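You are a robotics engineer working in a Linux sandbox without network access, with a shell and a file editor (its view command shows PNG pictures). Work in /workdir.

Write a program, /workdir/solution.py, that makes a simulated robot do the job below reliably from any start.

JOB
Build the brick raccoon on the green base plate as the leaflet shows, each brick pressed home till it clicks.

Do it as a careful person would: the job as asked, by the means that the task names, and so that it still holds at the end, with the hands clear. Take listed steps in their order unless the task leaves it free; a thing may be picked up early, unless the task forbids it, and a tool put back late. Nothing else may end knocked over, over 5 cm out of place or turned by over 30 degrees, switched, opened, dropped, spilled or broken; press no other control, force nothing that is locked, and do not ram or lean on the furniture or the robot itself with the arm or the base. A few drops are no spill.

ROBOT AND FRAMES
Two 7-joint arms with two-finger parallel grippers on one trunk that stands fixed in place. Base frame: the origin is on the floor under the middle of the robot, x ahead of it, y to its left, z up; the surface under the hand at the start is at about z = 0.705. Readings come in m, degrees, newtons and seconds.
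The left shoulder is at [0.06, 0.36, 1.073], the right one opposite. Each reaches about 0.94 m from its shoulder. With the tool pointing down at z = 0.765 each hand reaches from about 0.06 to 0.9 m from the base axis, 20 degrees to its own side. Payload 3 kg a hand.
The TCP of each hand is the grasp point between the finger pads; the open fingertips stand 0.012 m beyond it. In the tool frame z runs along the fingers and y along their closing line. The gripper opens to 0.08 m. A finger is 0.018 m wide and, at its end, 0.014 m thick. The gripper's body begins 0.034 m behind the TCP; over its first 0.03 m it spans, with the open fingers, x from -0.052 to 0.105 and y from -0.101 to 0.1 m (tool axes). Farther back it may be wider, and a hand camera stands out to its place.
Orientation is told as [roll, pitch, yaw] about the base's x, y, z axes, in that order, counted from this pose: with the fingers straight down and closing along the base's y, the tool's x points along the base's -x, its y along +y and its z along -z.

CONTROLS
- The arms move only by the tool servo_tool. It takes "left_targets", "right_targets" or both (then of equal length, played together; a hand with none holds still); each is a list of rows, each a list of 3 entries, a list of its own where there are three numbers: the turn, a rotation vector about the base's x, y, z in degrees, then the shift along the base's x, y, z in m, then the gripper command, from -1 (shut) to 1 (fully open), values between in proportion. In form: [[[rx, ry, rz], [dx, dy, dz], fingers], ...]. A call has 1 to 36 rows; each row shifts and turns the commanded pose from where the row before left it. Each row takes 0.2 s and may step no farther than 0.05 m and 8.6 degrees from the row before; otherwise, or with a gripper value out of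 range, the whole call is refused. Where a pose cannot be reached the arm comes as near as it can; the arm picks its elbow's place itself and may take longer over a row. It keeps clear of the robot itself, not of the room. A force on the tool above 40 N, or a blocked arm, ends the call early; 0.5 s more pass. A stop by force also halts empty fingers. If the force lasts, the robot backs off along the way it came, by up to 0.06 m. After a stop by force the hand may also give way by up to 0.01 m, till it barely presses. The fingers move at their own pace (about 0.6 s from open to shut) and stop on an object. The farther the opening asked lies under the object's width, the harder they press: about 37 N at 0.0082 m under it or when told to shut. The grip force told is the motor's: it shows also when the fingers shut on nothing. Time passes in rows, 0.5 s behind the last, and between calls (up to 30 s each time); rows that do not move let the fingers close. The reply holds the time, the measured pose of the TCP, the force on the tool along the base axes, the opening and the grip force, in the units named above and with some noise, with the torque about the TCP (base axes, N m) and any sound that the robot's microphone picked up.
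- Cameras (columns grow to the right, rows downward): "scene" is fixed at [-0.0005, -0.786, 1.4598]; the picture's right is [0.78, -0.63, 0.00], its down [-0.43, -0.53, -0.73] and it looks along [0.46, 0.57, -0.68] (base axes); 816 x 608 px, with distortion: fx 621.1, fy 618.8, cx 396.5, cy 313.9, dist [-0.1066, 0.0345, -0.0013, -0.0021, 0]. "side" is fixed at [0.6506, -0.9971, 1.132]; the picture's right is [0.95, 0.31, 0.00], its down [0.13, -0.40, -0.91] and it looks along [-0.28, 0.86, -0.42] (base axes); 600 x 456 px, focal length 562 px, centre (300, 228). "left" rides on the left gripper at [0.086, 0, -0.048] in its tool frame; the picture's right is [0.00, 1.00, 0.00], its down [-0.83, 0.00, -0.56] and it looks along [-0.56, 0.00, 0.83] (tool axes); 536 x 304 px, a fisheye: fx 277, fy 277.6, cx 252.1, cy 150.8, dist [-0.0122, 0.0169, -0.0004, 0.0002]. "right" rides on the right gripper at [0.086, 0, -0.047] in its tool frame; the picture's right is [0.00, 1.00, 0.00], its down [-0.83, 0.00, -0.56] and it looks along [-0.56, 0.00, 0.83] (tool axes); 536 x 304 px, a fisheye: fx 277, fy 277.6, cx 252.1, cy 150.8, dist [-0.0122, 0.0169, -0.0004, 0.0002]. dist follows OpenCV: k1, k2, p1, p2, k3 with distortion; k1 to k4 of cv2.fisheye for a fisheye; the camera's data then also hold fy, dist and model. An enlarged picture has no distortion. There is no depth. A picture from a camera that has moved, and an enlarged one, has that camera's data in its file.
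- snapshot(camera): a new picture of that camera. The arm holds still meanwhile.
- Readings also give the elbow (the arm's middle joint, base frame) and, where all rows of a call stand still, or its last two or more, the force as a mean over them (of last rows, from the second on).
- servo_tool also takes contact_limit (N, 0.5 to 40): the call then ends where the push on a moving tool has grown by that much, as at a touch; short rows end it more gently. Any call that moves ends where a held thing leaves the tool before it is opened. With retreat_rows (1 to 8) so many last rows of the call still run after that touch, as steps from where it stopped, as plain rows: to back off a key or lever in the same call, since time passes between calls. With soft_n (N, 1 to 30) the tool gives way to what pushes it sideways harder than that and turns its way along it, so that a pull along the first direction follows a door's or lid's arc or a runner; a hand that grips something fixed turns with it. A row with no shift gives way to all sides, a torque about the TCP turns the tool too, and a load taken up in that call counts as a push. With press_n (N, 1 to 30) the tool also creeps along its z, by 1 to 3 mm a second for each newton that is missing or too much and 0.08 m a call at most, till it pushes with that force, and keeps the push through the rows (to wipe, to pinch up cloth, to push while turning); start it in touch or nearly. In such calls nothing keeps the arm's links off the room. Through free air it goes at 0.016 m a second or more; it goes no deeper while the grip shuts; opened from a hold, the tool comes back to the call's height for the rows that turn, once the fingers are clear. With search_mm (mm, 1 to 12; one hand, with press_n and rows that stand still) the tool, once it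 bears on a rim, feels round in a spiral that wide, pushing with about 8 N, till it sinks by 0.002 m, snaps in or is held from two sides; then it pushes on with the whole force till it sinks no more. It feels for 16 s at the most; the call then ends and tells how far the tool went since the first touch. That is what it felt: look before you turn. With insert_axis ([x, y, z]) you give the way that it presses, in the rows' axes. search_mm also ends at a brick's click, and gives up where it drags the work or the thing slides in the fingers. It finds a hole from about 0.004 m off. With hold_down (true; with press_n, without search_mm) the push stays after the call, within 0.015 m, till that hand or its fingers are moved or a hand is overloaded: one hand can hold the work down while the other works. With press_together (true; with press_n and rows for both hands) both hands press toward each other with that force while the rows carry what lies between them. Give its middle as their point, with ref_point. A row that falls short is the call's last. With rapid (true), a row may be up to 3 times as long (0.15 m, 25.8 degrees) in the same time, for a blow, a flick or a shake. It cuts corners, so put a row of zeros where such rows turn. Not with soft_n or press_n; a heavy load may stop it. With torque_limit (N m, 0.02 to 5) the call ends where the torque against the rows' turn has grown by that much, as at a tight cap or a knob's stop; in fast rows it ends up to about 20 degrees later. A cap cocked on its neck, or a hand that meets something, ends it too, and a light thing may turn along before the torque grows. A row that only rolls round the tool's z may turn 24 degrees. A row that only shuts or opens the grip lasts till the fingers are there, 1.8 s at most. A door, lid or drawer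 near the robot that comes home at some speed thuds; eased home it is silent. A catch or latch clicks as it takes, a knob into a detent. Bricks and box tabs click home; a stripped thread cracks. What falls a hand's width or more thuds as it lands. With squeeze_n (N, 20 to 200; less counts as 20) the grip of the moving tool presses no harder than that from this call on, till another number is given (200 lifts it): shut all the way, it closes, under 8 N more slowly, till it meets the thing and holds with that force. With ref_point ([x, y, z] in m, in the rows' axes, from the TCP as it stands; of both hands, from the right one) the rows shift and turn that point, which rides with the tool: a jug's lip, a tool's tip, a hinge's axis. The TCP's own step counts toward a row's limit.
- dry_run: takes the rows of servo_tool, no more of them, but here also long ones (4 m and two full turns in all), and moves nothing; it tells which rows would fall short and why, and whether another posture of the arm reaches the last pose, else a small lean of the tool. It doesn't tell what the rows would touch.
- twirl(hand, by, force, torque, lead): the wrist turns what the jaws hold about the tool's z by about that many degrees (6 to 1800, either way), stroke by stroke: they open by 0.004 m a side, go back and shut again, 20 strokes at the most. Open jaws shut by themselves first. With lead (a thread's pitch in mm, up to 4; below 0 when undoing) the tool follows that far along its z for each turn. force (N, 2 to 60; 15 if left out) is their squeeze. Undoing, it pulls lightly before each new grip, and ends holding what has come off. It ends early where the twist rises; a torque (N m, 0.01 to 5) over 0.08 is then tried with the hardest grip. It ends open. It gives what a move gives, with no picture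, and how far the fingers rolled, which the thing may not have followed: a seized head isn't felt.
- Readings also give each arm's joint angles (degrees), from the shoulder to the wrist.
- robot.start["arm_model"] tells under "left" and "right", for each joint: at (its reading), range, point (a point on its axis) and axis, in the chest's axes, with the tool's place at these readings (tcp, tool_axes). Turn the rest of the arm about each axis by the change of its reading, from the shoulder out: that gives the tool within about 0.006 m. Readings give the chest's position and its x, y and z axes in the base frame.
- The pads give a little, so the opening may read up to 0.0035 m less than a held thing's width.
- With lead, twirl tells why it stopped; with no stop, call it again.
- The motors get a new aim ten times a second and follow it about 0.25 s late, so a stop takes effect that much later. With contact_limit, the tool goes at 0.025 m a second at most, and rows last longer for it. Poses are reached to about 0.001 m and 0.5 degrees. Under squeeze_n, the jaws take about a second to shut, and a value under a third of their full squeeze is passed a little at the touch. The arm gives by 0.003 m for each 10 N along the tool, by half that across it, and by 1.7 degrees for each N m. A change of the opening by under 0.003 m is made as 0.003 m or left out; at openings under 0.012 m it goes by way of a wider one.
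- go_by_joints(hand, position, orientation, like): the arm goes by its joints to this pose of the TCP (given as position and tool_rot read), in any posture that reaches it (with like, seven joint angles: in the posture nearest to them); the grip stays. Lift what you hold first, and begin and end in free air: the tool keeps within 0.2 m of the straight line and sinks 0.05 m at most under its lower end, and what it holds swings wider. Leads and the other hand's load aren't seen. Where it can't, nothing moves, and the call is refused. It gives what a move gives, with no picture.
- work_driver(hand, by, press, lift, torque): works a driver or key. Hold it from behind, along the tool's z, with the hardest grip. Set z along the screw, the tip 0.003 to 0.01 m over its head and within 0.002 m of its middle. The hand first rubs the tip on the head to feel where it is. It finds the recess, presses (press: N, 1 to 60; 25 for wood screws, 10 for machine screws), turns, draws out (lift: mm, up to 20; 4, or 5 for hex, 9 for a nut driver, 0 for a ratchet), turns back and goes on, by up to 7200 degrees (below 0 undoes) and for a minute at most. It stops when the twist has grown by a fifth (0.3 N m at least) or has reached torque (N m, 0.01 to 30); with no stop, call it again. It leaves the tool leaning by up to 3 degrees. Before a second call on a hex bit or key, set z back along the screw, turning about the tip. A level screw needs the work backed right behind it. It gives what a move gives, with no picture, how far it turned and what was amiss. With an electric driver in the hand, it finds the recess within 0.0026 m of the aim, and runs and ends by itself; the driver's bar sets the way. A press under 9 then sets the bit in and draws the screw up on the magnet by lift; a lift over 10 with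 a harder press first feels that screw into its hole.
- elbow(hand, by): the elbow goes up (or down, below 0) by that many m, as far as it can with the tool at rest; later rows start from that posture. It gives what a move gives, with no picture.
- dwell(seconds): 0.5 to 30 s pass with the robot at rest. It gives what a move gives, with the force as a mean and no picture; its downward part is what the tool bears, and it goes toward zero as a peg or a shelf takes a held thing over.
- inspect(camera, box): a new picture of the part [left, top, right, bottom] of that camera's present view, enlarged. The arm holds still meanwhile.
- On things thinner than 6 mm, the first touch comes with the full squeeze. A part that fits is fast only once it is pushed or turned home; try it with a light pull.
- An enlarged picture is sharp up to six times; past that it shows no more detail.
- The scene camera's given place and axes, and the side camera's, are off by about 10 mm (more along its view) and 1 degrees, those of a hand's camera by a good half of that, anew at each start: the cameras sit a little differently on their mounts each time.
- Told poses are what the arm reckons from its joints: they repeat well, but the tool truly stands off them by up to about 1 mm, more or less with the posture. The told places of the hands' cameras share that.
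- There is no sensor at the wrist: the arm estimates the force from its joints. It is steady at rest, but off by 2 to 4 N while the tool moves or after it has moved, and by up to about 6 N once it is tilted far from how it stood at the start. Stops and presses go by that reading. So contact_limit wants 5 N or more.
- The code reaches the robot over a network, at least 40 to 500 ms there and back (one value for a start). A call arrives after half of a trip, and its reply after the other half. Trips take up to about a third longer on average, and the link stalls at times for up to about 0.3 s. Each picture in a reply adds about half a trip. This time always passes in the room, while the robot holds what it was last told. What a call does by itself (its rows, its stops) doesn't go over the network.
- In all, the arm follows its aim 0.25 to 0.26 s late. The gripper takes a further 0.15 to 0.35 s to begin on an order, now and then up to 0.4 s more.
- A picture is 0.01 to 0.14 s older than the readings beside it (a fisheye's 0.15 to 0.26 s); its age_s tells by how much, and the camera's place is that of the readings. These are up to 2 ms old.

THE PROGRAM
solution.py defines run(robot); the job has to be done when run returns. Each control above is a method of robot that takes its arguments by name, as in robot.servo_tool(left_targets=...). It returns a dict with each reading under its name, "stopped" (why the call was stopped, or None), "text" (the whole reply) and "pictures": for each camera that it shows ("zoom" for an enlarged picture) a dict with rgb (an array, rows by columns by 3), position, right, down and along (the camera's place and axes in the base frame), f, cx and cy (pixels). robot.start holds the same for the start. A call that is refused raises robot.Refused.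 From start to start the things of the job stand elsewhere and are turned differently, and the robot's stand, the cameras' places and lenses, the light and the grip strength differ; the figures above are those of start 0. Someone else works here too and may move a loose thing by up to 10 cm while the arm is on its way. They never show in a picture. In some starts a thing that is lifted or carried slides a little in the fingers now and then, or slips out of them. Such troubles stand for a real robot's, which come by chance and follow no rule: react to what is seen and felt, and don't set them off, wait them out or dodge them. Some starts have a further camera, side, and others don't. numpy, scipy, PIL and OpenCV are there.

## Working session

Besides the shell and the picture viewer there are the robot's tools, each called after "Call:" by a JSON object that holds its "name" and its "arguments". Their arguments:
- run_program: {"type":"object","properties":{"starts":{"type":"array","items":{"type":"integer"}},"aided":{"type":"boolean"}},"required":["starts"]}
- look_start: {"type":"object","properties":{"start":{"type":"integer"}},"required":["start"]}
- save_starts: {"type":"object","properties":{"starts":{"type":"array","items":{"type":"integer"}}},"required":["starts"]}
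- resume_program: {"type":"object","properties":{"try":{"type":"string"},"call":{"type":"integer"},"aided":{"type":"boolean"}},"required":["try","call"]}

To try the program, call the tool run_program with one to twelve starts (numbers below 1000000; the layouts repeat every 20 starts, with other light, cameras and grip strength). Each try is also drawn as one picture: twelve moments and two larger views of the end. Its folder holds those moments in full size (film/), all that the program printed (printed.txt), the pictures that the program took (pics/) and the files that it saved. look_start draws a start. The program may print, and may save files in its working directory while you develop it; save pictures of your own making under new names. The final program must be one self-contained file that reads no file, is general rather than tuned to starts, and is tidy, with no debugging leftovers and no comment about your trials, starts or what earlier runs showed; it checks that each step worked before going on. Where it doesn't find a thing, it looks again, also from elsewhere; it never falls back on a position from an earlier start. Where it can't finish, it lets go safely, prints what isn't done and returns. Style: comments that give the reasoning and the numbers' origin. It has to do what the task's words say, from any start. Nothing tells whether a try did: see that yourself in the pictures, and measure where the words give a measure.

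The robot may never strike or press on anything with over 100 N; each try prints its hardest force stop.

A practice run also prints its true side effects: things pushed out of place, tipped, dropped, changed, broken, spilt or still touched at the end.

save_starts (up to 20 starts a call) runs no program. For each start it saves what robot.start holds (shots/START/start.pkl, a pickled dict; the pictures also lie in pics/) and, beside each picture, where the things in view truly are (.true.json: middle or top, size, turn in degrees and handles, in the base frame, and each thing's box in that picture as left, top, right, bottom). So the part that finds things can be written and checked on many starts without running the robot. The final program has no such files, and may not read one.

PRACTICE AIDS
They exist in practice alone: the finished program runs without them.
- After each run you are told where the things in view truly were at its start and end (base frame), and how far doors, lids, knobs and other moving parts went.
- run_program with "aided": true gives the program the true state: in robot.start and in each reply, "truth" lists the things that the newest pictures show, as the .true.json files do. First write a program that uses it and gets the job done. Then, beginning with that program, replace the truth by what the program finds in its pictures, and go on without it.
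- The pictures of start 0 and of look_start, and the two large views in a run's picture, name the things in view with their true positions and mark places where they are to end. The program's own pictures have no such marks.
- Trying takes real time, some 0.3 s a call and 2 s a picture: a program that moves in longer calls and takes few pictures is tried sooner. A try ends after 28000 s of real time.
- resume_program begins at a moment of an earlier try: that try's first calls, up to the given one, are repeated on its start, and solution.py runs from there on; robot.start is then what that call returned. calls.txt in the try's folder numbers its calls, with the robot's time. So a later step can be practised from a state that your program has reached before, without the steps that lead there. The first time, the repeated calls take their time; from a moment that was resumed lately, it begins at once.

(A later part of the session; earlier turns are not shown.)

Call:
{"name": "run_program", "arguments": {"starts": [380,381,382,383,384,385,386,387,388,389]}}

```text
start 380: the program ran to its end; ended at 1026 s after 531 calls; force stops 0; side effects: none; picture: runs/068_start380/film.png
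truly, at the start (base frame, m): green base plate middle [0.493, -0.032, 0.71], turned -173.0 degrees; black two-by-three brick middle [0.528, -0.317, 0.722], turned -102.0 degrees; black two-by-three brick middle [0.343, -0.54, 0.717], turned -131.0 degrees; grey two-by-two brick middle [0.479, 0.221, 0.722], turned 87.0 degrees; grey two-by-six brick middle [0.344, -0.103, 0.717], turned -93.0 degrees; black two-by-two brick middle [0.401, 0.326, 0.722], turned 68.0 degrees; grey two-by-two brick middle [0.538, 0.461, 0.717], turned 53.0 degrees; white two-by-two brick middle [0.534, -0.559, 0.717], turned 149.0 degrees; grey two-by-two brick middle [0.528, -0.422, 0.722], turned -105.0 degrees; grey two-by-two brick middle [0.414, -0.14, 0.717], turned 142.0 degrees; grey two-by-two sloped brick middle [0.457, 0.409, 0.717], turned -2.0 degrees; white two-by-two brick middle [0.439, 0.476, 0.717], turned -57.0 degrees; grey two-by-two sloped brick middle [0.466, -0.433, 0.722], turned -163.0 degrees; black two-by-two sloped brick middle [0.444, -0.351, 0.722], turned 61.0 degrees; white two-by-six brick middle [0.542, 0.191, 0.722], turned -89.0 degrees; black two-by-two brick middle [0.542, -0.374, 0.722], turned 90.0 degrees
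truly, at the end (base frame, m): green base plate middle [0.499, -0.033, 0.71], turned -176.0 degrees; black two-by-three brick middle [0.483, -0.026, 0.723], turned -86.0 degrees; black two-by-three brick middle [0.547, -0.022, 0.723], turned -86.0 degrees; grey two-by-two brick middle [0.436, -0.038, 0.762], turned -86.0 degrees; grey two-by-six brick middle [0.515, -0.032, 0.742], turned 4.0 degrees; black two-by-two brick middle [0.483, -0.035, 0.819], turned -86.0 degrees; grey two-by-two brick middle [0.515, -0.032, 0.819], turned -176.0 degrees; white two-by-two brick middle [0.515, -0.032, 0.762], turned -86.0 degrees; grey two-by-two brick middle [0.483, -0.034, 0.762], turned 4.0 degrees; grey two-by-two brick middle [0.436, -0.038, 0.723], turned -86.0 degrees; grey two-by-two sloped brick middle [0.484, -0.035, 0.781], turned -176.0 degrees; white two-by-two brick middle [0.515, -0.032, 0.781], turned 94.0 degrees; grey two-by-two sloped brick middle [0.547, -0.03, 0.781], turned 4.0 degrees; black two-by-two sloped brick middle [0.436, -0.038, 0.781], turned -176.0 degrees; white two-by-six brick middle [0.515, -0.032, 0.8], turned 4.0 degrees; black two-by-two brick middle [0.547, -0.03, 0.819], turned -86.0 degrees
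The raccoon is built; all its bricks have clicked.

start 381: the program ran to its end; ended at 847 s after 504 calls; force stops 0; side effects: none; picture: runs/068_start381/film.png
truly, at the start (base frame, m): green base plate middle [0.648, 0.028, 0.71], turned -74.0 degrees; black two-by-three brick middle [0.64, -0.253, 0.722], turned -91.0 degrees; black two-by-three brick middle [0.5, -0.054, 0.717], turned 29.0 degrees; grey two-by-two brick middle [0.579, 0.271, 0.722], turned 87.0 degrees; grey two-by-six brick middle [0.487, -0.248, 0.722], turned -90.0 degrees; black two-by-two brick middle [0.632, 0.474, 0.717], turned -161.0 degrees; grey two-by-two brick middle [0.655, 0.396, 0.722], turned 97.0 degrees; white two-by-two brick middle [0.649, -0.406, 0.722], turned -102.0 degrees; grey two-by-two brick middle [0.431, -0.167, 0.717], turned -85.0 degrees; grey two-by-two brick middle [0.585, -0.167, 0.722], turned 164.0 degrees; grey two-by-two sloped brick middle [0.566, 0.41, 0.722], turned -148.0 degrees; white two-by-two brick middle [0.577, 0.21, 0.722], turned 89.0 degrees; grey two-by-two sloped brick middle [0.625, -0.102, 0.717], turned -10.0 degrees; black two-by-two sloped brick middle [0.573, -0.309, 0.722], turned 94.0 degrees; white two-by-six brick middle [0.642, 0.241, 0.722], turned -89.0 degrees; black two-by-two brick middle [0.464, -0.516, 0.717], turned -119.0 degrees
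truly, at the end (base frame, m): green base plate middle [0.653, 0.024, 0.71], turned -74.0 degrees; black two-by-three brick middle [0.656, 0.042, 0.723], turned -164.0 degrees; black two-by-three brick middle [0.674, -0.02, 0.723], turned 16.0 degrees; grey two-by-two brick middle [0.649, 0.039, 0.762], turned 16.0 degrees; grey two-by-six brick middle [0.658, 0.009, 0.838], turned -74.0 degrees; black two-by-two brick middle [0.635, 0.085, 0.742], turned -164.0 degrees; grey two-by-two brick middle [0.635, 0.085, 0.761], turned 106.0 degrees; white two-by-two brick middle [0.658, 0.009, 0.781], turned -74.0 degrees; grey two-by-two brick middle [0.667, -0.022, 0.762], turned 16.0 degrees; grey two-by-two brick middle [0.658, 0.009, 0.819], turned -164.0 degrees; grey two-by-two sloped brick middle [0.667, -0.022, 0.781], turned -74.0 degrees; white two-by-two brick middle [0.658, 0.009, 0.762], turned 106.0 degrees; grey two-by-two sloped brick middle [0.649, 0.039, 0.781], turned 106.0 degrees; black two-by-two sloped brick middle [0.667, -0.022, 0.858], turned 106.0 degrees; white two-by-six brick middle [0.658, 0.009, 0.8], turned -74.0 degrees; black two-by-two brick middle [0.667, -0.022, 0.819], turned -74.0 degrees
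The raccoon is built; all its bricks have clicked.

start 382: the program ran to its end; ended at 885 s after 470 calls; force stops 1, the hardest at 40 N; side effects: none; picture: runs/068_start382/film.png
truly, at the start (base frame, m): green base plate middle [0.581, -0.023, 0.71], turned -100.0 degrees; black two-by-three brick middle [0.582, -0.302, 0.722], turned -177.0 degrees; black two-by-three brick middle [0.475, -0.088, 0.717], turned 176.0 degrees; grey two-by-two brick middle [0.529, 0.271, 0.722], turned 87.0 degrees; grey two-by-six brick middle [0.461, -0.214, 0.722], turned 89.0 degrees; black two-by-two brick middle [0.433, 0.484, 0.717], turned 154.0 degrees; grey two-by-two brick middle [0.413, 0.069, 0.717], turned 54.0 degrees; white two-by-two brick middle [0.455, -0.314, 0.722], turned 27.0 degrees; grey two-by-two brick middle [0.605, -0.192, 0.722], turned 39.0 degrees; grey two-by-two brick middle [0.388, -0.037, 0.717], turned 89.0 degrees; grey two-by-two sloped brick middle [0.579, 0.409, 0.722], turned -22.0 degrees; white two-by-two brick middle [0.527, 0.21, 0.722], turned 89.0 degrees; grey two-by-two sloped brick middle [0.476, -0.478, 0.717], turned -108.0 degrees; black two-by-two sloped brick middle [0.523, -0.309, 0.722], turned 94.0 degrees; white two-by-six brick middle [0.592, 0.241, 0.722], turned -89.0 degrees; black two-by-two brick middle [0.576, -0.42, 0.722], turned 0.0 degrees
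truly, at the end (base frame, m): green base plate middle [0.587, -0.019, 0.71], turned -100.0 degrees; black two-by-three brick middle [0.576, -0.033, 0.723], turned 170.0 degrees; black two-by-three brick middle [0.587, 0.03, 0.723], turned -10.0 degrees; grey two-by-two brick middle [0.59, -0.003, 0.819], turned -10.0 degrees; grey two-by-six brick middle [0.589, -0.003, 0.742], turned 80.0 degrees; black two-by-two brick middle [0.595, 0.029, 0.819], turned -10.0 degrees; grey two-by-two brick middle [0.595, 0.029, 0.761], turned 80.0 degrees; white two-by-two brick middle [0.59, -0.003, 0.781], turned -10.0 degrees; grey two-by-two brick middle [0.575, -0.082, 0.762], turned 170.0 degrees; grey two-by-two brick middle [0.584, -0.034, 0.762], turned 170.0 degrees; grey two-by-two sloped brick middle [0.584, -0.034, 0.781], turned -100.0 degrees; white two-by-two brick middle [0.589, -0.003, 0.761], turned -10.0 degrees; grey two-by-two sloped brick middle [0.595, 0.029, 0.781], turned 80.0 degrees; black two-by-two sloped brick middle [0.595, 0.029, 0.858], turned -100.0 degrees; white two-by-six brick middle [0.59, -0.003, 0.8], turned -100.0 degrees; black two-by-two brick middle [0.584, -0.034, 0.819], turned -10.0 degrees
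The raccoon is built; all its bricks have clicked.

start 383: the program ran to its end; ended at 1046 s after 527 calls; force stops 0; side effects: none; picture: runs/068_start383/film.png
truly, at the start (base frame, m): green base plate middle [0.691, -0.015, 0.71], turned -140.0 degrees; black two-by-three brick middle [0.66, -0.249, 0.722], turned 86.0 degrees; black two-by-three brick middle [0.536, -0.381, 0.722], turned 31.0 degrees; grey two-by-two brick middle [0.629, 0.271, 0.722], turned 87.0 degrees; grey two-by-six brick middle [0.541, -0.216, 0.722], turned 88.0 degrees; black two-by-two brick middle [0.713, 0.402, 0.722], turned -49.0 degrees; grey two-by-two brick middle [0.559, 0.405, 0.722], turned 12.0 degrees; white two-by-two brick middle [0.603, -0.4, 0.722], turned 83.0 degrees; grey two-by-two brick middle [0.593, -0.196, 0.722], turned -34.0 degrees; grey two-by-two brick middle [0.557, -0.001, 0.717], turned 51.0 degrees; grey two-by-two sloped brick middle [0.654, 0.504, 0.717], turned -163.0 degrees; white two-by-two brick middle [0.527, 0.064, 0.717], turned 20.0 degrees; grey two-by-two sloped brick middle [0.656, -0.189, 0.722], turned -50.0 degrees; black two-by-two sloped brick middle [0.602, -0.312, 0.722], turned 93.0 degrees; white two-by-six brick middle [0.691, 0.241, 0.722], turned -89.0 degrees; black two-by-two brick middle [0.664, -0.388, 0.722], turned -110.0 degrees
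truly, at the end (base frame, m): green base plate middle [0.697, -0.017, 0.71], turned -140.0 degrees; black two-by-three brick middle [0.728, 0.02, 0.723], turned 130.0 degrees; black two-by-three brick middle [0.68, -0.021, 0.723], turned 130.0 degrees; grey two-by-two brick middle [0.734, 0.014, 0.761], turned 40.0 degrees; grey two-by-six brick middle [0.709, -0.006, 0.742], turned 40.0 degrees; black two-by-two brick middle [0.685, -0.027, 0.819], turned -140.0 degrees; grey two-by-two brick middle [0.648, -0.058, 0.762], turned -49.0 degrees; white two-by-two brick middle [0.709, -0.006, 0.781], turned 40.0 degrees; grey two-by-two brick middle [0.685, -0.027, 0.761], turned -50.0 degrees; grey two-by-two brick middle [0.648, -0.058, 0.723], turned 40.0 degrees; grey two-by-two sloped brick middle [0.734, 0.014, 0.781], turned 40.0 degrees; white two-by-two brick middle [0.709, -0.006, 0.761], turned -140.0 degrees; grey two-by-two sloped brick middle [0.685, -0.027, 0.781], turned -140.0 degrees; black two-by-two sloped brick middle [0.684, -0.027, 0.858], turned 40.0 degrees; white two-by-six brick middle [0.709, -0.006, 0.8], turned -140.0 degrees; black two-by-two brick middle [0.648, -0.058, 0.742], turned -140.0 degrees
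The raccoon is built; all its bricks have clicked.

start 384: the program ran to its end; ended at 927 s after 545 calls; force stops 1, the hardest at 40 N; side effects: none; picture: runs/068_start384/film.png
truly, at the start (base frame, m): green base plate middle [0.664, -0.033, 0.71], turned -90.0 degrees; black two-by-three brick middle [0.69, -0.253, 0.722], turned -91.0 degrees; black two-by-three brick middle [0.562, -0.356, 0.722], turned -55.0 degrees; grey two-by-two brick middle [0.643, 0.257, 0.722], turned 87.0 degrees; grey two-by-six brick middle [0.561, -0.214, 0.722], turned 89.0 degrees; black two-by-two brick middle [0.498, 0.471, 0.717], turned -79.0 degrees; grey two-by-two brick middle [0.713, 0.488, 0.717], turned 9.0 degrees; white two-by-two brick middle [0.489, -0.452, 0.717], turned 32.0 degrees; grey two-by-two brick middle [0.685, -0.178, 0.722], turned 106.0 degrees; grey two-by-two brick middle [0.714, -0.399, 0.722], turned 54.0 degrees; grey two-by-two sloped brick middle [0.482, 0.229, 0.717], turned 24.0 degrees; white two-by-two brick middle [0.552, -0.065, 0.717], turned 67.0 degrees; grey two-by-two sloped brick middle [0.639, -0.51, 0.717], turned -28.0 degrees; black two-by-two sloped brick middle [0.621, -0.32, 0.722], turned -99.0 degrees; white two-by-six brick middle [0.706, 0.227, 0.722], turned -89.0 degrees; black two-by-two brick middle [0.692, -0.324, 0.722], turned 90.0 degrees
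truly, at the end (base frame, m): green base plate middle [0.673, -0.033, 0.71], turned -90.0 degrees; black two-by-three brick middle [0.665, 0.015, 0.723], turned 0.0 degrees; black two-by-three brick middle [0.665, -0.049, 0.723], turned 180.0 degrees; grey two-by-two brick middle [0.673, 0.015, 0.761], turned 90.0 degrees; grey two-by-six brick middle [0.673, -0.017, 0.742], turned 90.0 degrees; black two-by-two brick middle [0.673, 0.015, 0.819], turned 180.0 degrees; grey two-by-two brick middle [0.673, -0.097, 0.761], turned -90.0 degrees; white two-by-two brick middle [0.673, -0.017, 0.781], turned 0.0 degrees; grey two-by-two brick middle [0.673, -0.097, 0.723], turned 90.0 degrees; grey two-by-two brick middle [0.673, -0.049, 0.761], turned 90.0 degrees; grey two-by-two sloped brick middle [0.673, 0.015, 0.781], turned 90.0 degrees; white two-by-two brick middle [0.673, -0.017, 0.761], turned 0.0 degrees; grey two-by-two sloped brick middle [0.673, -0.049, 0.781], turned -90.0 degrees; black two-by-two sloped brick middle [0.673, -0.097, 0.781], turned -90.0 degrees; white two-by-six brick middle [0.673, -0.017, 0.8], turned -90.0 degrees; black two-by-two brick middle [0.673, -0.049, 0.819], turned 90.0 degrees
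The raccoon is built; all its bricks have clicked.

start 385: the program ran to its end; ended at 988 s after 486 calls; force stops 0; side effects: none; picture: runs/068_start385/film.png
truly, at the start (base frame, m): green base plate middle [0.543, -0.053, 0.71], turned -156.0 degrees; black two-by-three brick middle [0.54, -0.303, 0.722], turned -91.0 degrees; black two-by-three brick middle [0.414, -0.369, 0.722], turned 91.0 degrees; grey two-by-two brick middle [0.479, 0.221, 0.722], turned 87.0 degrees; grey two-by-six brick middle [0.375, -0.011, 0.717], turned 120.0 degrees; black two-by-two brick middle [0.454, 0.471, 0.717], turned -123.0 degrees; grey two-by-two brick middle [0.393, 0.443, 0.717], turned -52.0 degrees; white two-by-two brick middle [0.433, -0.553, 0.717], turned 10.0 degrees; grey two-by-two brick middle [0.472, -0.231, 0.722], turned -87.0 degrees; grey two-by-two brick middle [0.397, -0.141, 0.717], turned 149.0 degrees; grey two-by-two sloped brick middle [0.47, 0.343, 0.722], turned 135.0 degrees; white two-by-two brick middle [0.558, 0.273, 0.722], turned -103.0 degrees; grey two-by-two sloped brick middle [0.536, -0.461, 0.722], turned 48.0 degrees; black two-by-two sloped brick middle [0.473, -0.359, 0.722], turned 94.0 degrees; white two-by-six brick middle [0.542, 0.191, 0.722], turned -89.0 degrees; black two-by-two brick middle [0.502, -0.167, 0.717], turned 50.0 degrees
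truly, at the end (base frame, m): green base plate middle [0.55, -0.054, 0.71], turned -156.0 degrees; black two-by-three brick middle [0.59, -0.028, 0.723], turned -66.0 degrees; black two-by-three brick middle [0.532, -0.053, 0.723], turned 113.0 degrees; grey two-by-two brick middle [0.491, -0.08, 0.762], turned -67.0 degrees; grey two-by-six brick middle [0.564, -0.048, 0.742], turned 24.0 degrees; black two-by-two brick middle [0.594, -0.035, 0.819], turned 23.0 degrees; grey two-by-two brick middle [0.564, -0.048, 0.819], turned 113.0 degrees; white two-by-two brick middle [0.564, -0.048, 0.762], turned 24.0 degrees; grey two-by-two brick middle [0.594, -0.035, 0.762], turned -156.0 degrees; grey two-by-two brick middle [0.491, -0.08, 0.723], turned 23.0 degrees; grey two-by-two sloped brick middle [0.594, -0.035, 0.781], turned 24.0 degrees; white two-by-two brick middle [0.564, -0.048, 0.781], turned 23.0 degrees; grey two-by-two sloped brick middle [0.535, -0.061, 0.781], turned -157.0 degrees; black two-by-two sloped brick middle [0.535, -0.061, 0.858], turned 23.0 degrees; white two-by-six brick middle [0.564, -0.048, 0.8], turned 23.0 degrees; black two-by-two brick middle [0.535, -0.061, 0.819], turned 23.0 degrees
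The raccoon is built; all its bricks have clicked.

start 386: the program ran to its end; ended at 1048 s after 544 calls; force stops 2, the hardest at 40 N; side effects: none; picture: runs/068_start386/film.png
truly, at the start (base frame, m): green base plate middle [0.512, 0.011, 0.71], turned -95.0 degrees; black two-by-three brick middle [0.54, -0.253, 0.722], turned -91.0 degrees; black two-by-three brick middle [0.414, -0.319, 0.722], turned 91.0 degrees; grey two-by-two brick middle [0.479, 0.271, 0.722], turned 87.0 degrees; grey two-by-six brick middle [0.411, -0.213, 0.722], turned 89.0 degrees; black two-by-two brick middle [0.547, 0.334, 0.722], turned -91.0 degrees; grey two-by-two brick middle [0.554, 0.508, 0.717], turned -92.0 degrees; white two-by-two brick middle [0.396, -0.105, 0.717], turned -4.0 degrees; grey two-by-two brick middle [0.547, -0.111, 0.717], turned -117.0 degrees; grey two-by-two brick middle [0.401, -0.018, 0.717], turned -20.0 degrees; grey two-by-two sloped brick middle [0.396, 0.518, 0.717], turned -77.0 degrees; white two-by-two brick middle [0.394, 0.04, 0.717], turned 109.0 degrees; grey two-by-two sloped brick middle [0.57, -0.39, 0.722], turned 23.0 degrees; black two-by-two sloped brick middle [0.513, -0.317, 0.722], turned 6.0 degrees; white two-by-six brick middle [0.541, 0.241, 0.722], turned -89.0 degrees; black two-by-two brick middle [0.476, -0.395, 0.722], turned -100.0 degrees
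truly, at the end (base frame, m): green base plate middle [0.515, 0.01, 0.71], turned -94.0 degrees; black two-by-three brick middle [0.519, -0.039, 0.723], turned -4.0 degrees; black two-by-three brick middle [0.524, 0.025, 0.723], turned 176.0 degrees; grey two-by-two brick middle [0.516, 0.026, 0.762], turned 86.0 degrees; grey two-by-six brick middle [0.514, -0.006, 0.742], turned 86.0 degrees; black two-by-two brick middle [0.52, 0.073, 0.742], turned -94.0 degrees; grey two-by-two brick middle [0.52, 0.073, 0.762], turned 176.0 degrees; white two-by-two brick middle [0.514, -0.006, 0.781], turned -4.0 degrees; grey two-by-two brick middle [0.511, -0.038, 0.761], turned -95.0 degrees; grey two-by-two brick middle [0.52, 0.074, 0.723], turned 85.0 degrees; grey two-by-two sloped brick middle [0.511, -0.038, 0.781], turned -95.0 degrees; white two-by-two brick middle [0.514, -0.006, 0.761], turned -94.0 degrees; grey two-by-two sloped brick middle [0.516, 0.026, 0.781], turned 85.0 degrees; black two-by-two sloped brick middle [0.52, 0.073, 0.781], turned 86.0 degrees; white two-by-six brick middle [0.514, -0.006, 0.8], turned -94.0 degrees; black two-by-two brick middle [0.511, -0.038, 0.819], turned -94.0 degrees
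The raccoon is built; all its bricks have clicked.

start 387: the program ran to its end; ended at 902 s after 522 calls; force stops 0; side effects: none; picture: runs/068_start387/film.png
truly, at the start (base frame, m): green base plate middle [0.656, 0.107, 0.71], turned -10.0 degrees; black two-by-three brick middle [0.628, -0.2, 0.722], turned 140.0 degrees; black two-by-three brick middle [0.481, -0.215, 0.722], turned 102.0 degrees; grey two-by-two brick middle [0.579, 0.371, 0.722], turned 87.0 degrees; grey two-by-six brick middle [0.538, -0.077, 0.722], turned 178.0 degrees; black two-by-two brick middle [0.649, 0.633, 0.717], turned 177.0 degrees; grey two-by-two brick middle [0.488, 0.599, 0.717], turned -152.0 degrees; white two-by-two brick middle [0.665, -0.298, 0.722], turned 176.0 degrees; grey two-by-two brick middle [0.436, 0.061, 0.717], turned 147.0 degrees; grey two-by-two brick middle [0.648, 0.006, 0.717], turned 21.0 degrees; grey two-by-two sloped brick middle [0.496, 0.519, 0.722], turned -176.0 degrees; white two-by-two brick middle [0.431, 0.434, 0.717], turned 79.0 degrees; grey two-by-two sloped brick middle [0.432, -0.284, 0.717], turned 113.0 degrees; black two-by-two sloped brick middle [0.557, -0.242, 0.722], turned -77.0 degrees; white two-by-six brick middle [0.641, 0.341, 0.722], turned -89.0 degrees; black two-by-two brick middle [0.499, 0.119, 0.717], turned -122.0 degrees
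truly, at the end (base frame, m): green base plate middle [0.662, 0.107, 0.71], turned -9.0 degrees; black two-by-three brick middle [0.647, 0.117, 0.723], turned 81.0 degrees; black two-by-three brick middle [0.711, 0.108, 0.723], turned -99.0 degrees; grey two-by-two brick middle [0.678, 0.105, 0.819], turned -9.0 degrees; grey two-by-six brick middle [0.678, 0.105, 0.838], turned -9.0 degrees; black two-by-two brick middle [0.709, 0.1, 0.819], turned 81.0 degrees; grey two-by-two brick middle [0.599, 0.117, 0.761], turned 171.0 degrees; white two-by-two brick middle [0.678, 0.105, 0.781], turned 81.0 degrees; grey two-by-two brick middle [0.646, 0.11, 0.761], turned -99.0 degrees; grey two-by-two brick middle [0.599, 0.117, 0.723], turned -9.0 degrees; grey two-by-two sloped brick middle [0.709, 0.1, 0.781], turned -9.0 degrees; white two-by-two brick middle [0.678, 0.105, 0.761], turned -9.0 degrees; grey two-by-two sloped brick middle [0.646, 0.11, 0.781], turned 171.0 degrees; black two-by-two sloped brick middle [0.646, 0.11, 0.858], turned -9.0 degrees; white two-by-six brick middle [0.678, 0.105, 0.8], turned -9.0 degrees; black two-by-two brick middle [0.599, 0.117, 0.742], turned -9.0 degrees
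The raccoon is built; all its bricks have clicked.

start 388: the program ran to its end; ended at 1091 s after 538 calls; force stops 0; side effects: none; picture: runs/068_start388/film.png
truly, at the start (base frame, m): green base plate middle [0.511, 0.062, 0.71], turned -76.0 degrees; black two-by-three brick middle [0.54, -0.203, 0.722], turned -91.0 degrees; black two-by-three brick middle [0.403, -0.137, 0.722], turned 178.0 degrees; grey two-by-two brick middle [0.479, 0.321, 0.722], turned 87.0 degrees; grey two-by-six brick middle [0.383, 0.001, 0.717], turned 60.0 degrees; black two-by-two brick middle [0.336, 0.267, 0.717], turned -151.0 degrees; grey two-by-two brick middle [0.474, 0.565, 0.717], turned 56.0 degrees; white two-by-two brick middle [0.426, -0.352, 0.722], turned -23.0 degrees; grey two-by-two brick middle [0.547, -0.064, 0.717], turned 64.0 degrees; grey two-by-two brick middle [0.399, -0.475, 0.717], turned -121.0 degrees; grey two-by-two sloped brick middle [0.478, 0.249, 0.722], turned -157.0 degrees; white two-by-two brick middle [0.358, 0.1, 0.717], turned 121.0 degrees; grey two-by-two sloped brick middle [0.335, -0.193, 0.717], turned -86.0 degrees; black two-by-two sloped brick middle [0.473, -0.259, 0.722], turned 94.0 degrees; white two-by-six brick middle [0.541, 0.291, 0.722], turned -89.0 degrees; black two-by-two brick middle [0.542, -0.274, 0.722], turned 90.0 degrees
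truly, at the end (base frame, m): green base plate middle [0.514, 0.066, 0.71], turned -74.0 degrees; black two-by-three brick middle [0.511, 0.049, 0.723], turned -164.0 degrees; black two-by-three brick middle [0.493, 0.11, 0.723], turned 16.0 degrees; grey two-by-two brick middle [0.532, 0.005, 0.723], turned 106.0 degrees; grey two-by-six brick middle [0.51, 0.082, 0.742], turned 106.0 degrees; black two-by-two brick middle [0.519, 0.051, 0.819], turned 106.0 degrees; grey two-by-two brick middle [0.519, 0.051, 0.761], turned -74.0 degrees; white two-by-two brick middle [0.51, 0.082, 0.781], turned -74.0 degrees; grey two-by-two brick middle [0.51, 0.082, 0.819], turned 16.0 degrees; grey two-by-two brick middle [0.532, 0.005, 0.762], turned -74.0 degrees; grey two-by-two sloped brick middle [0.501, 0.112, 0.781], turned 106.0 degrees; white two-by-two brick middle [0.51, 0.082, 0.761], turned 106.0 degrees; grey two-by-two sloped brick middle [0.519, 0.051, 0.781], turned -74.0 degrees; black two-by-two sloped brick middle [0.519, 0.051, 0.858], turned 106.0 degrees; white two-by-six brick middle [0.51, 0.082, 0.8], turned -74.0 degrees; black two-by-two brick middle [0.532, 0.005, 0.742], turned -164.0 degrees
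The raccoon is built; all its bricks have clicked.

start 389: the program ran to its end; ended at 1070 s after 528 calls; force stops 0; side effects: none; picture: runs/068_start389/film.png
truly, at the start (base frame, m): green base plate middle [0.679, 0.081, 0.71], turned -11.0 degrees; black two-by-three brick middle [0.74, -0.203, 0.722], turned -91.0 degrees; black two-by-three brick middle [0.688, -0.346, 0.722], turned -65.0 degrees; grey two-by-two brick middle [0.679, 0.321, 0.722], turned 87.0 degrees; grey two-by-six brick middle [0.719, -0.127, 0.722], turned 0.0 degrees; black two-by-two brick middle [0.677, 0.448, 0.722], turned -148.0 degrees; grey two-by-two brick middle [0.727, 0.542, 0.717], turned -76.0 degrees; white two-by-two brick middle [0.752, -0.348, 0.722], turned 123.0 degrees; grey two-by-two brick middle [0.604, -0.042, 0.717], turned 1.0 degrees; grey two-by-two brick middle [0.715, -0.043, 0.717], turned 46.0 degrees; grey two-by-two sloped brick middle [0.614, 0.451, 0.722], turned 90.0 degrees; white two-by-two brick middle [0.553, 0.041, 0.717], turned 106.0 degrees; grey two-by-two sloped brick middle [0.538, -0.296, 0.717], turned 90.0 degrees; black two-by-two sloped brick middle [0.693, -0.269, 0.722], turned 158.0 degrees; white two-by-six brick middle [0.743, 0.304, 0.722], turned 80.0 degrees; black two-by-two brick middle [0.547, -0.016, 0.717], turned -90.0 degrees
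truly, at the end (base frame, m): green base plate middle [0.684, 0.082, 0.71], turned -13.0 degrees; black two-by-three brick middle [0.671, 0.093, 0.723], turned -103.0 degrees; black two-by-three brick middle [0.733, 0.079, 0.723], turned 77.0 degrees; grey two-by-two brick middle [0.622, 0.096, 0.761], turned 167.0 degrees; grey two-by-six brick middle [0.7, 0.078, 0.838], turned -13.0 degrees; black two-by-two brick middle [0.731, 0.071, 0.819], turned -103.0 degrees; grey two-by-two brick middle [0.7, 0.078, 0.819], turned 167.0 degrees; white two-by-two brick middle [0.7, 0.078, 0.781], turned -13.0 degrees; grey two-by-two brick middle [0.731, 0.071, 0.762], turned -13.0 degrees; grey two-by-two brick middle [0.622, 0.096, 0.723], turned 167.0 degrees; grey two-by-two sloped brick middle [0.731, 0.071, 0.781], turned -13.0 degrees; white two-by-two brick middle [0.7, 0.078, 0.761], turned -13.0 degrees; grey two-by-two sloped brick middle [0.669, 0.085, 0.781], turned 167.0 degrees; black two-by-two sloped brick middle [0.622, 0.096, 0.781], turned 167.0 degrees; white two-by-six brick middle [0.7, 0.078, 0.8], turned 167.0 degrees; black two-by-two brick middle [0.622, 0.096, 0.742], turned -103.0 degrees
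The raccoon is built; all its bricks have clicked.
```

```bash
cd /workdir && cp solution.py /tmp/solution_final_a.py && ls runs/068_start386/ runs/068_start386/film | head -40; ls runs/068_start386/pics | tail -4; python - <<'EOF'
from PIL import Image
import glob
ims=[]
for s in (380,382,384,386,387,389):
    f=sorted(glob.glob(f'/workdir/runs/068_start{s}/pics/*.png'))[-1]
    ims.append(Image.open(f).convert('RGB').resize((400,400)))
W=Image.new('RGB',(1200,800))
for k,i in enumerate(ims): W.paste(i,(400*(k%3),400*(k//3)))
W.save('/workdir/view/a.png')
EOF
```

```text
runs/068_start386/:
calls.txt
film
film.png
pics
printed.txt
solution.py

runs/068_start386/film:
00_0s.png
01_44s.png
02_74s.png
03_151s.png
04_193s.png
05_273s.png
06_340s.png
07_467s.png
08_577s.png
09_793s.png
10_928s.png
11_1048s.png
582_zoom.json
582_zoom.png
594_zoom.json
594_zoom.png
```

View /workdir/view/a.png

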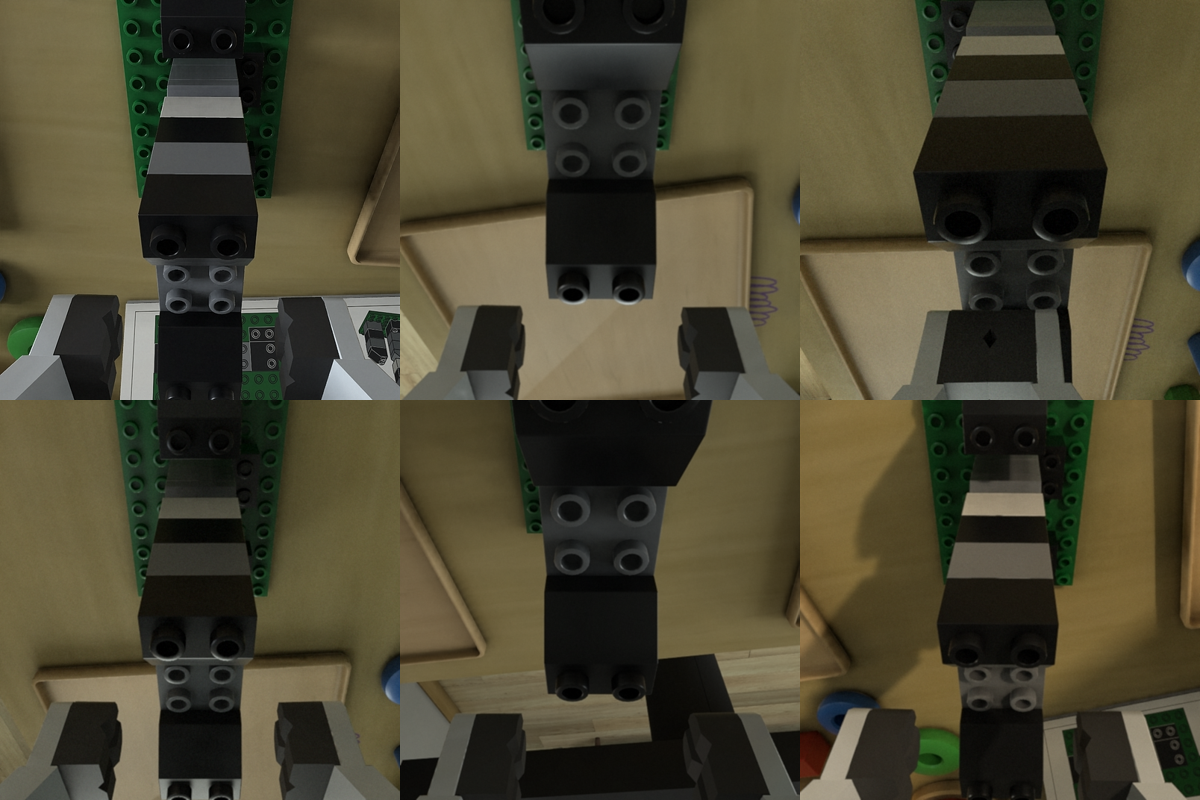

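```bash
cd /workdir && ls pics | head -20; ls runs | head -8; ls view; ls runs/001*/pics | head -20
```

```text
002_start0
003_start0
004_start0
005_start0
006_start0
007_start3
008_start3
009_start0
a.png
leaf.png
leaf2.png
m.png
scenes0.png
scenes1.png
scenes2.png
scenes3.png
scenes4.png
scenesA.pngls: cannot access 'runs/001*/pics': No such file or directory
```

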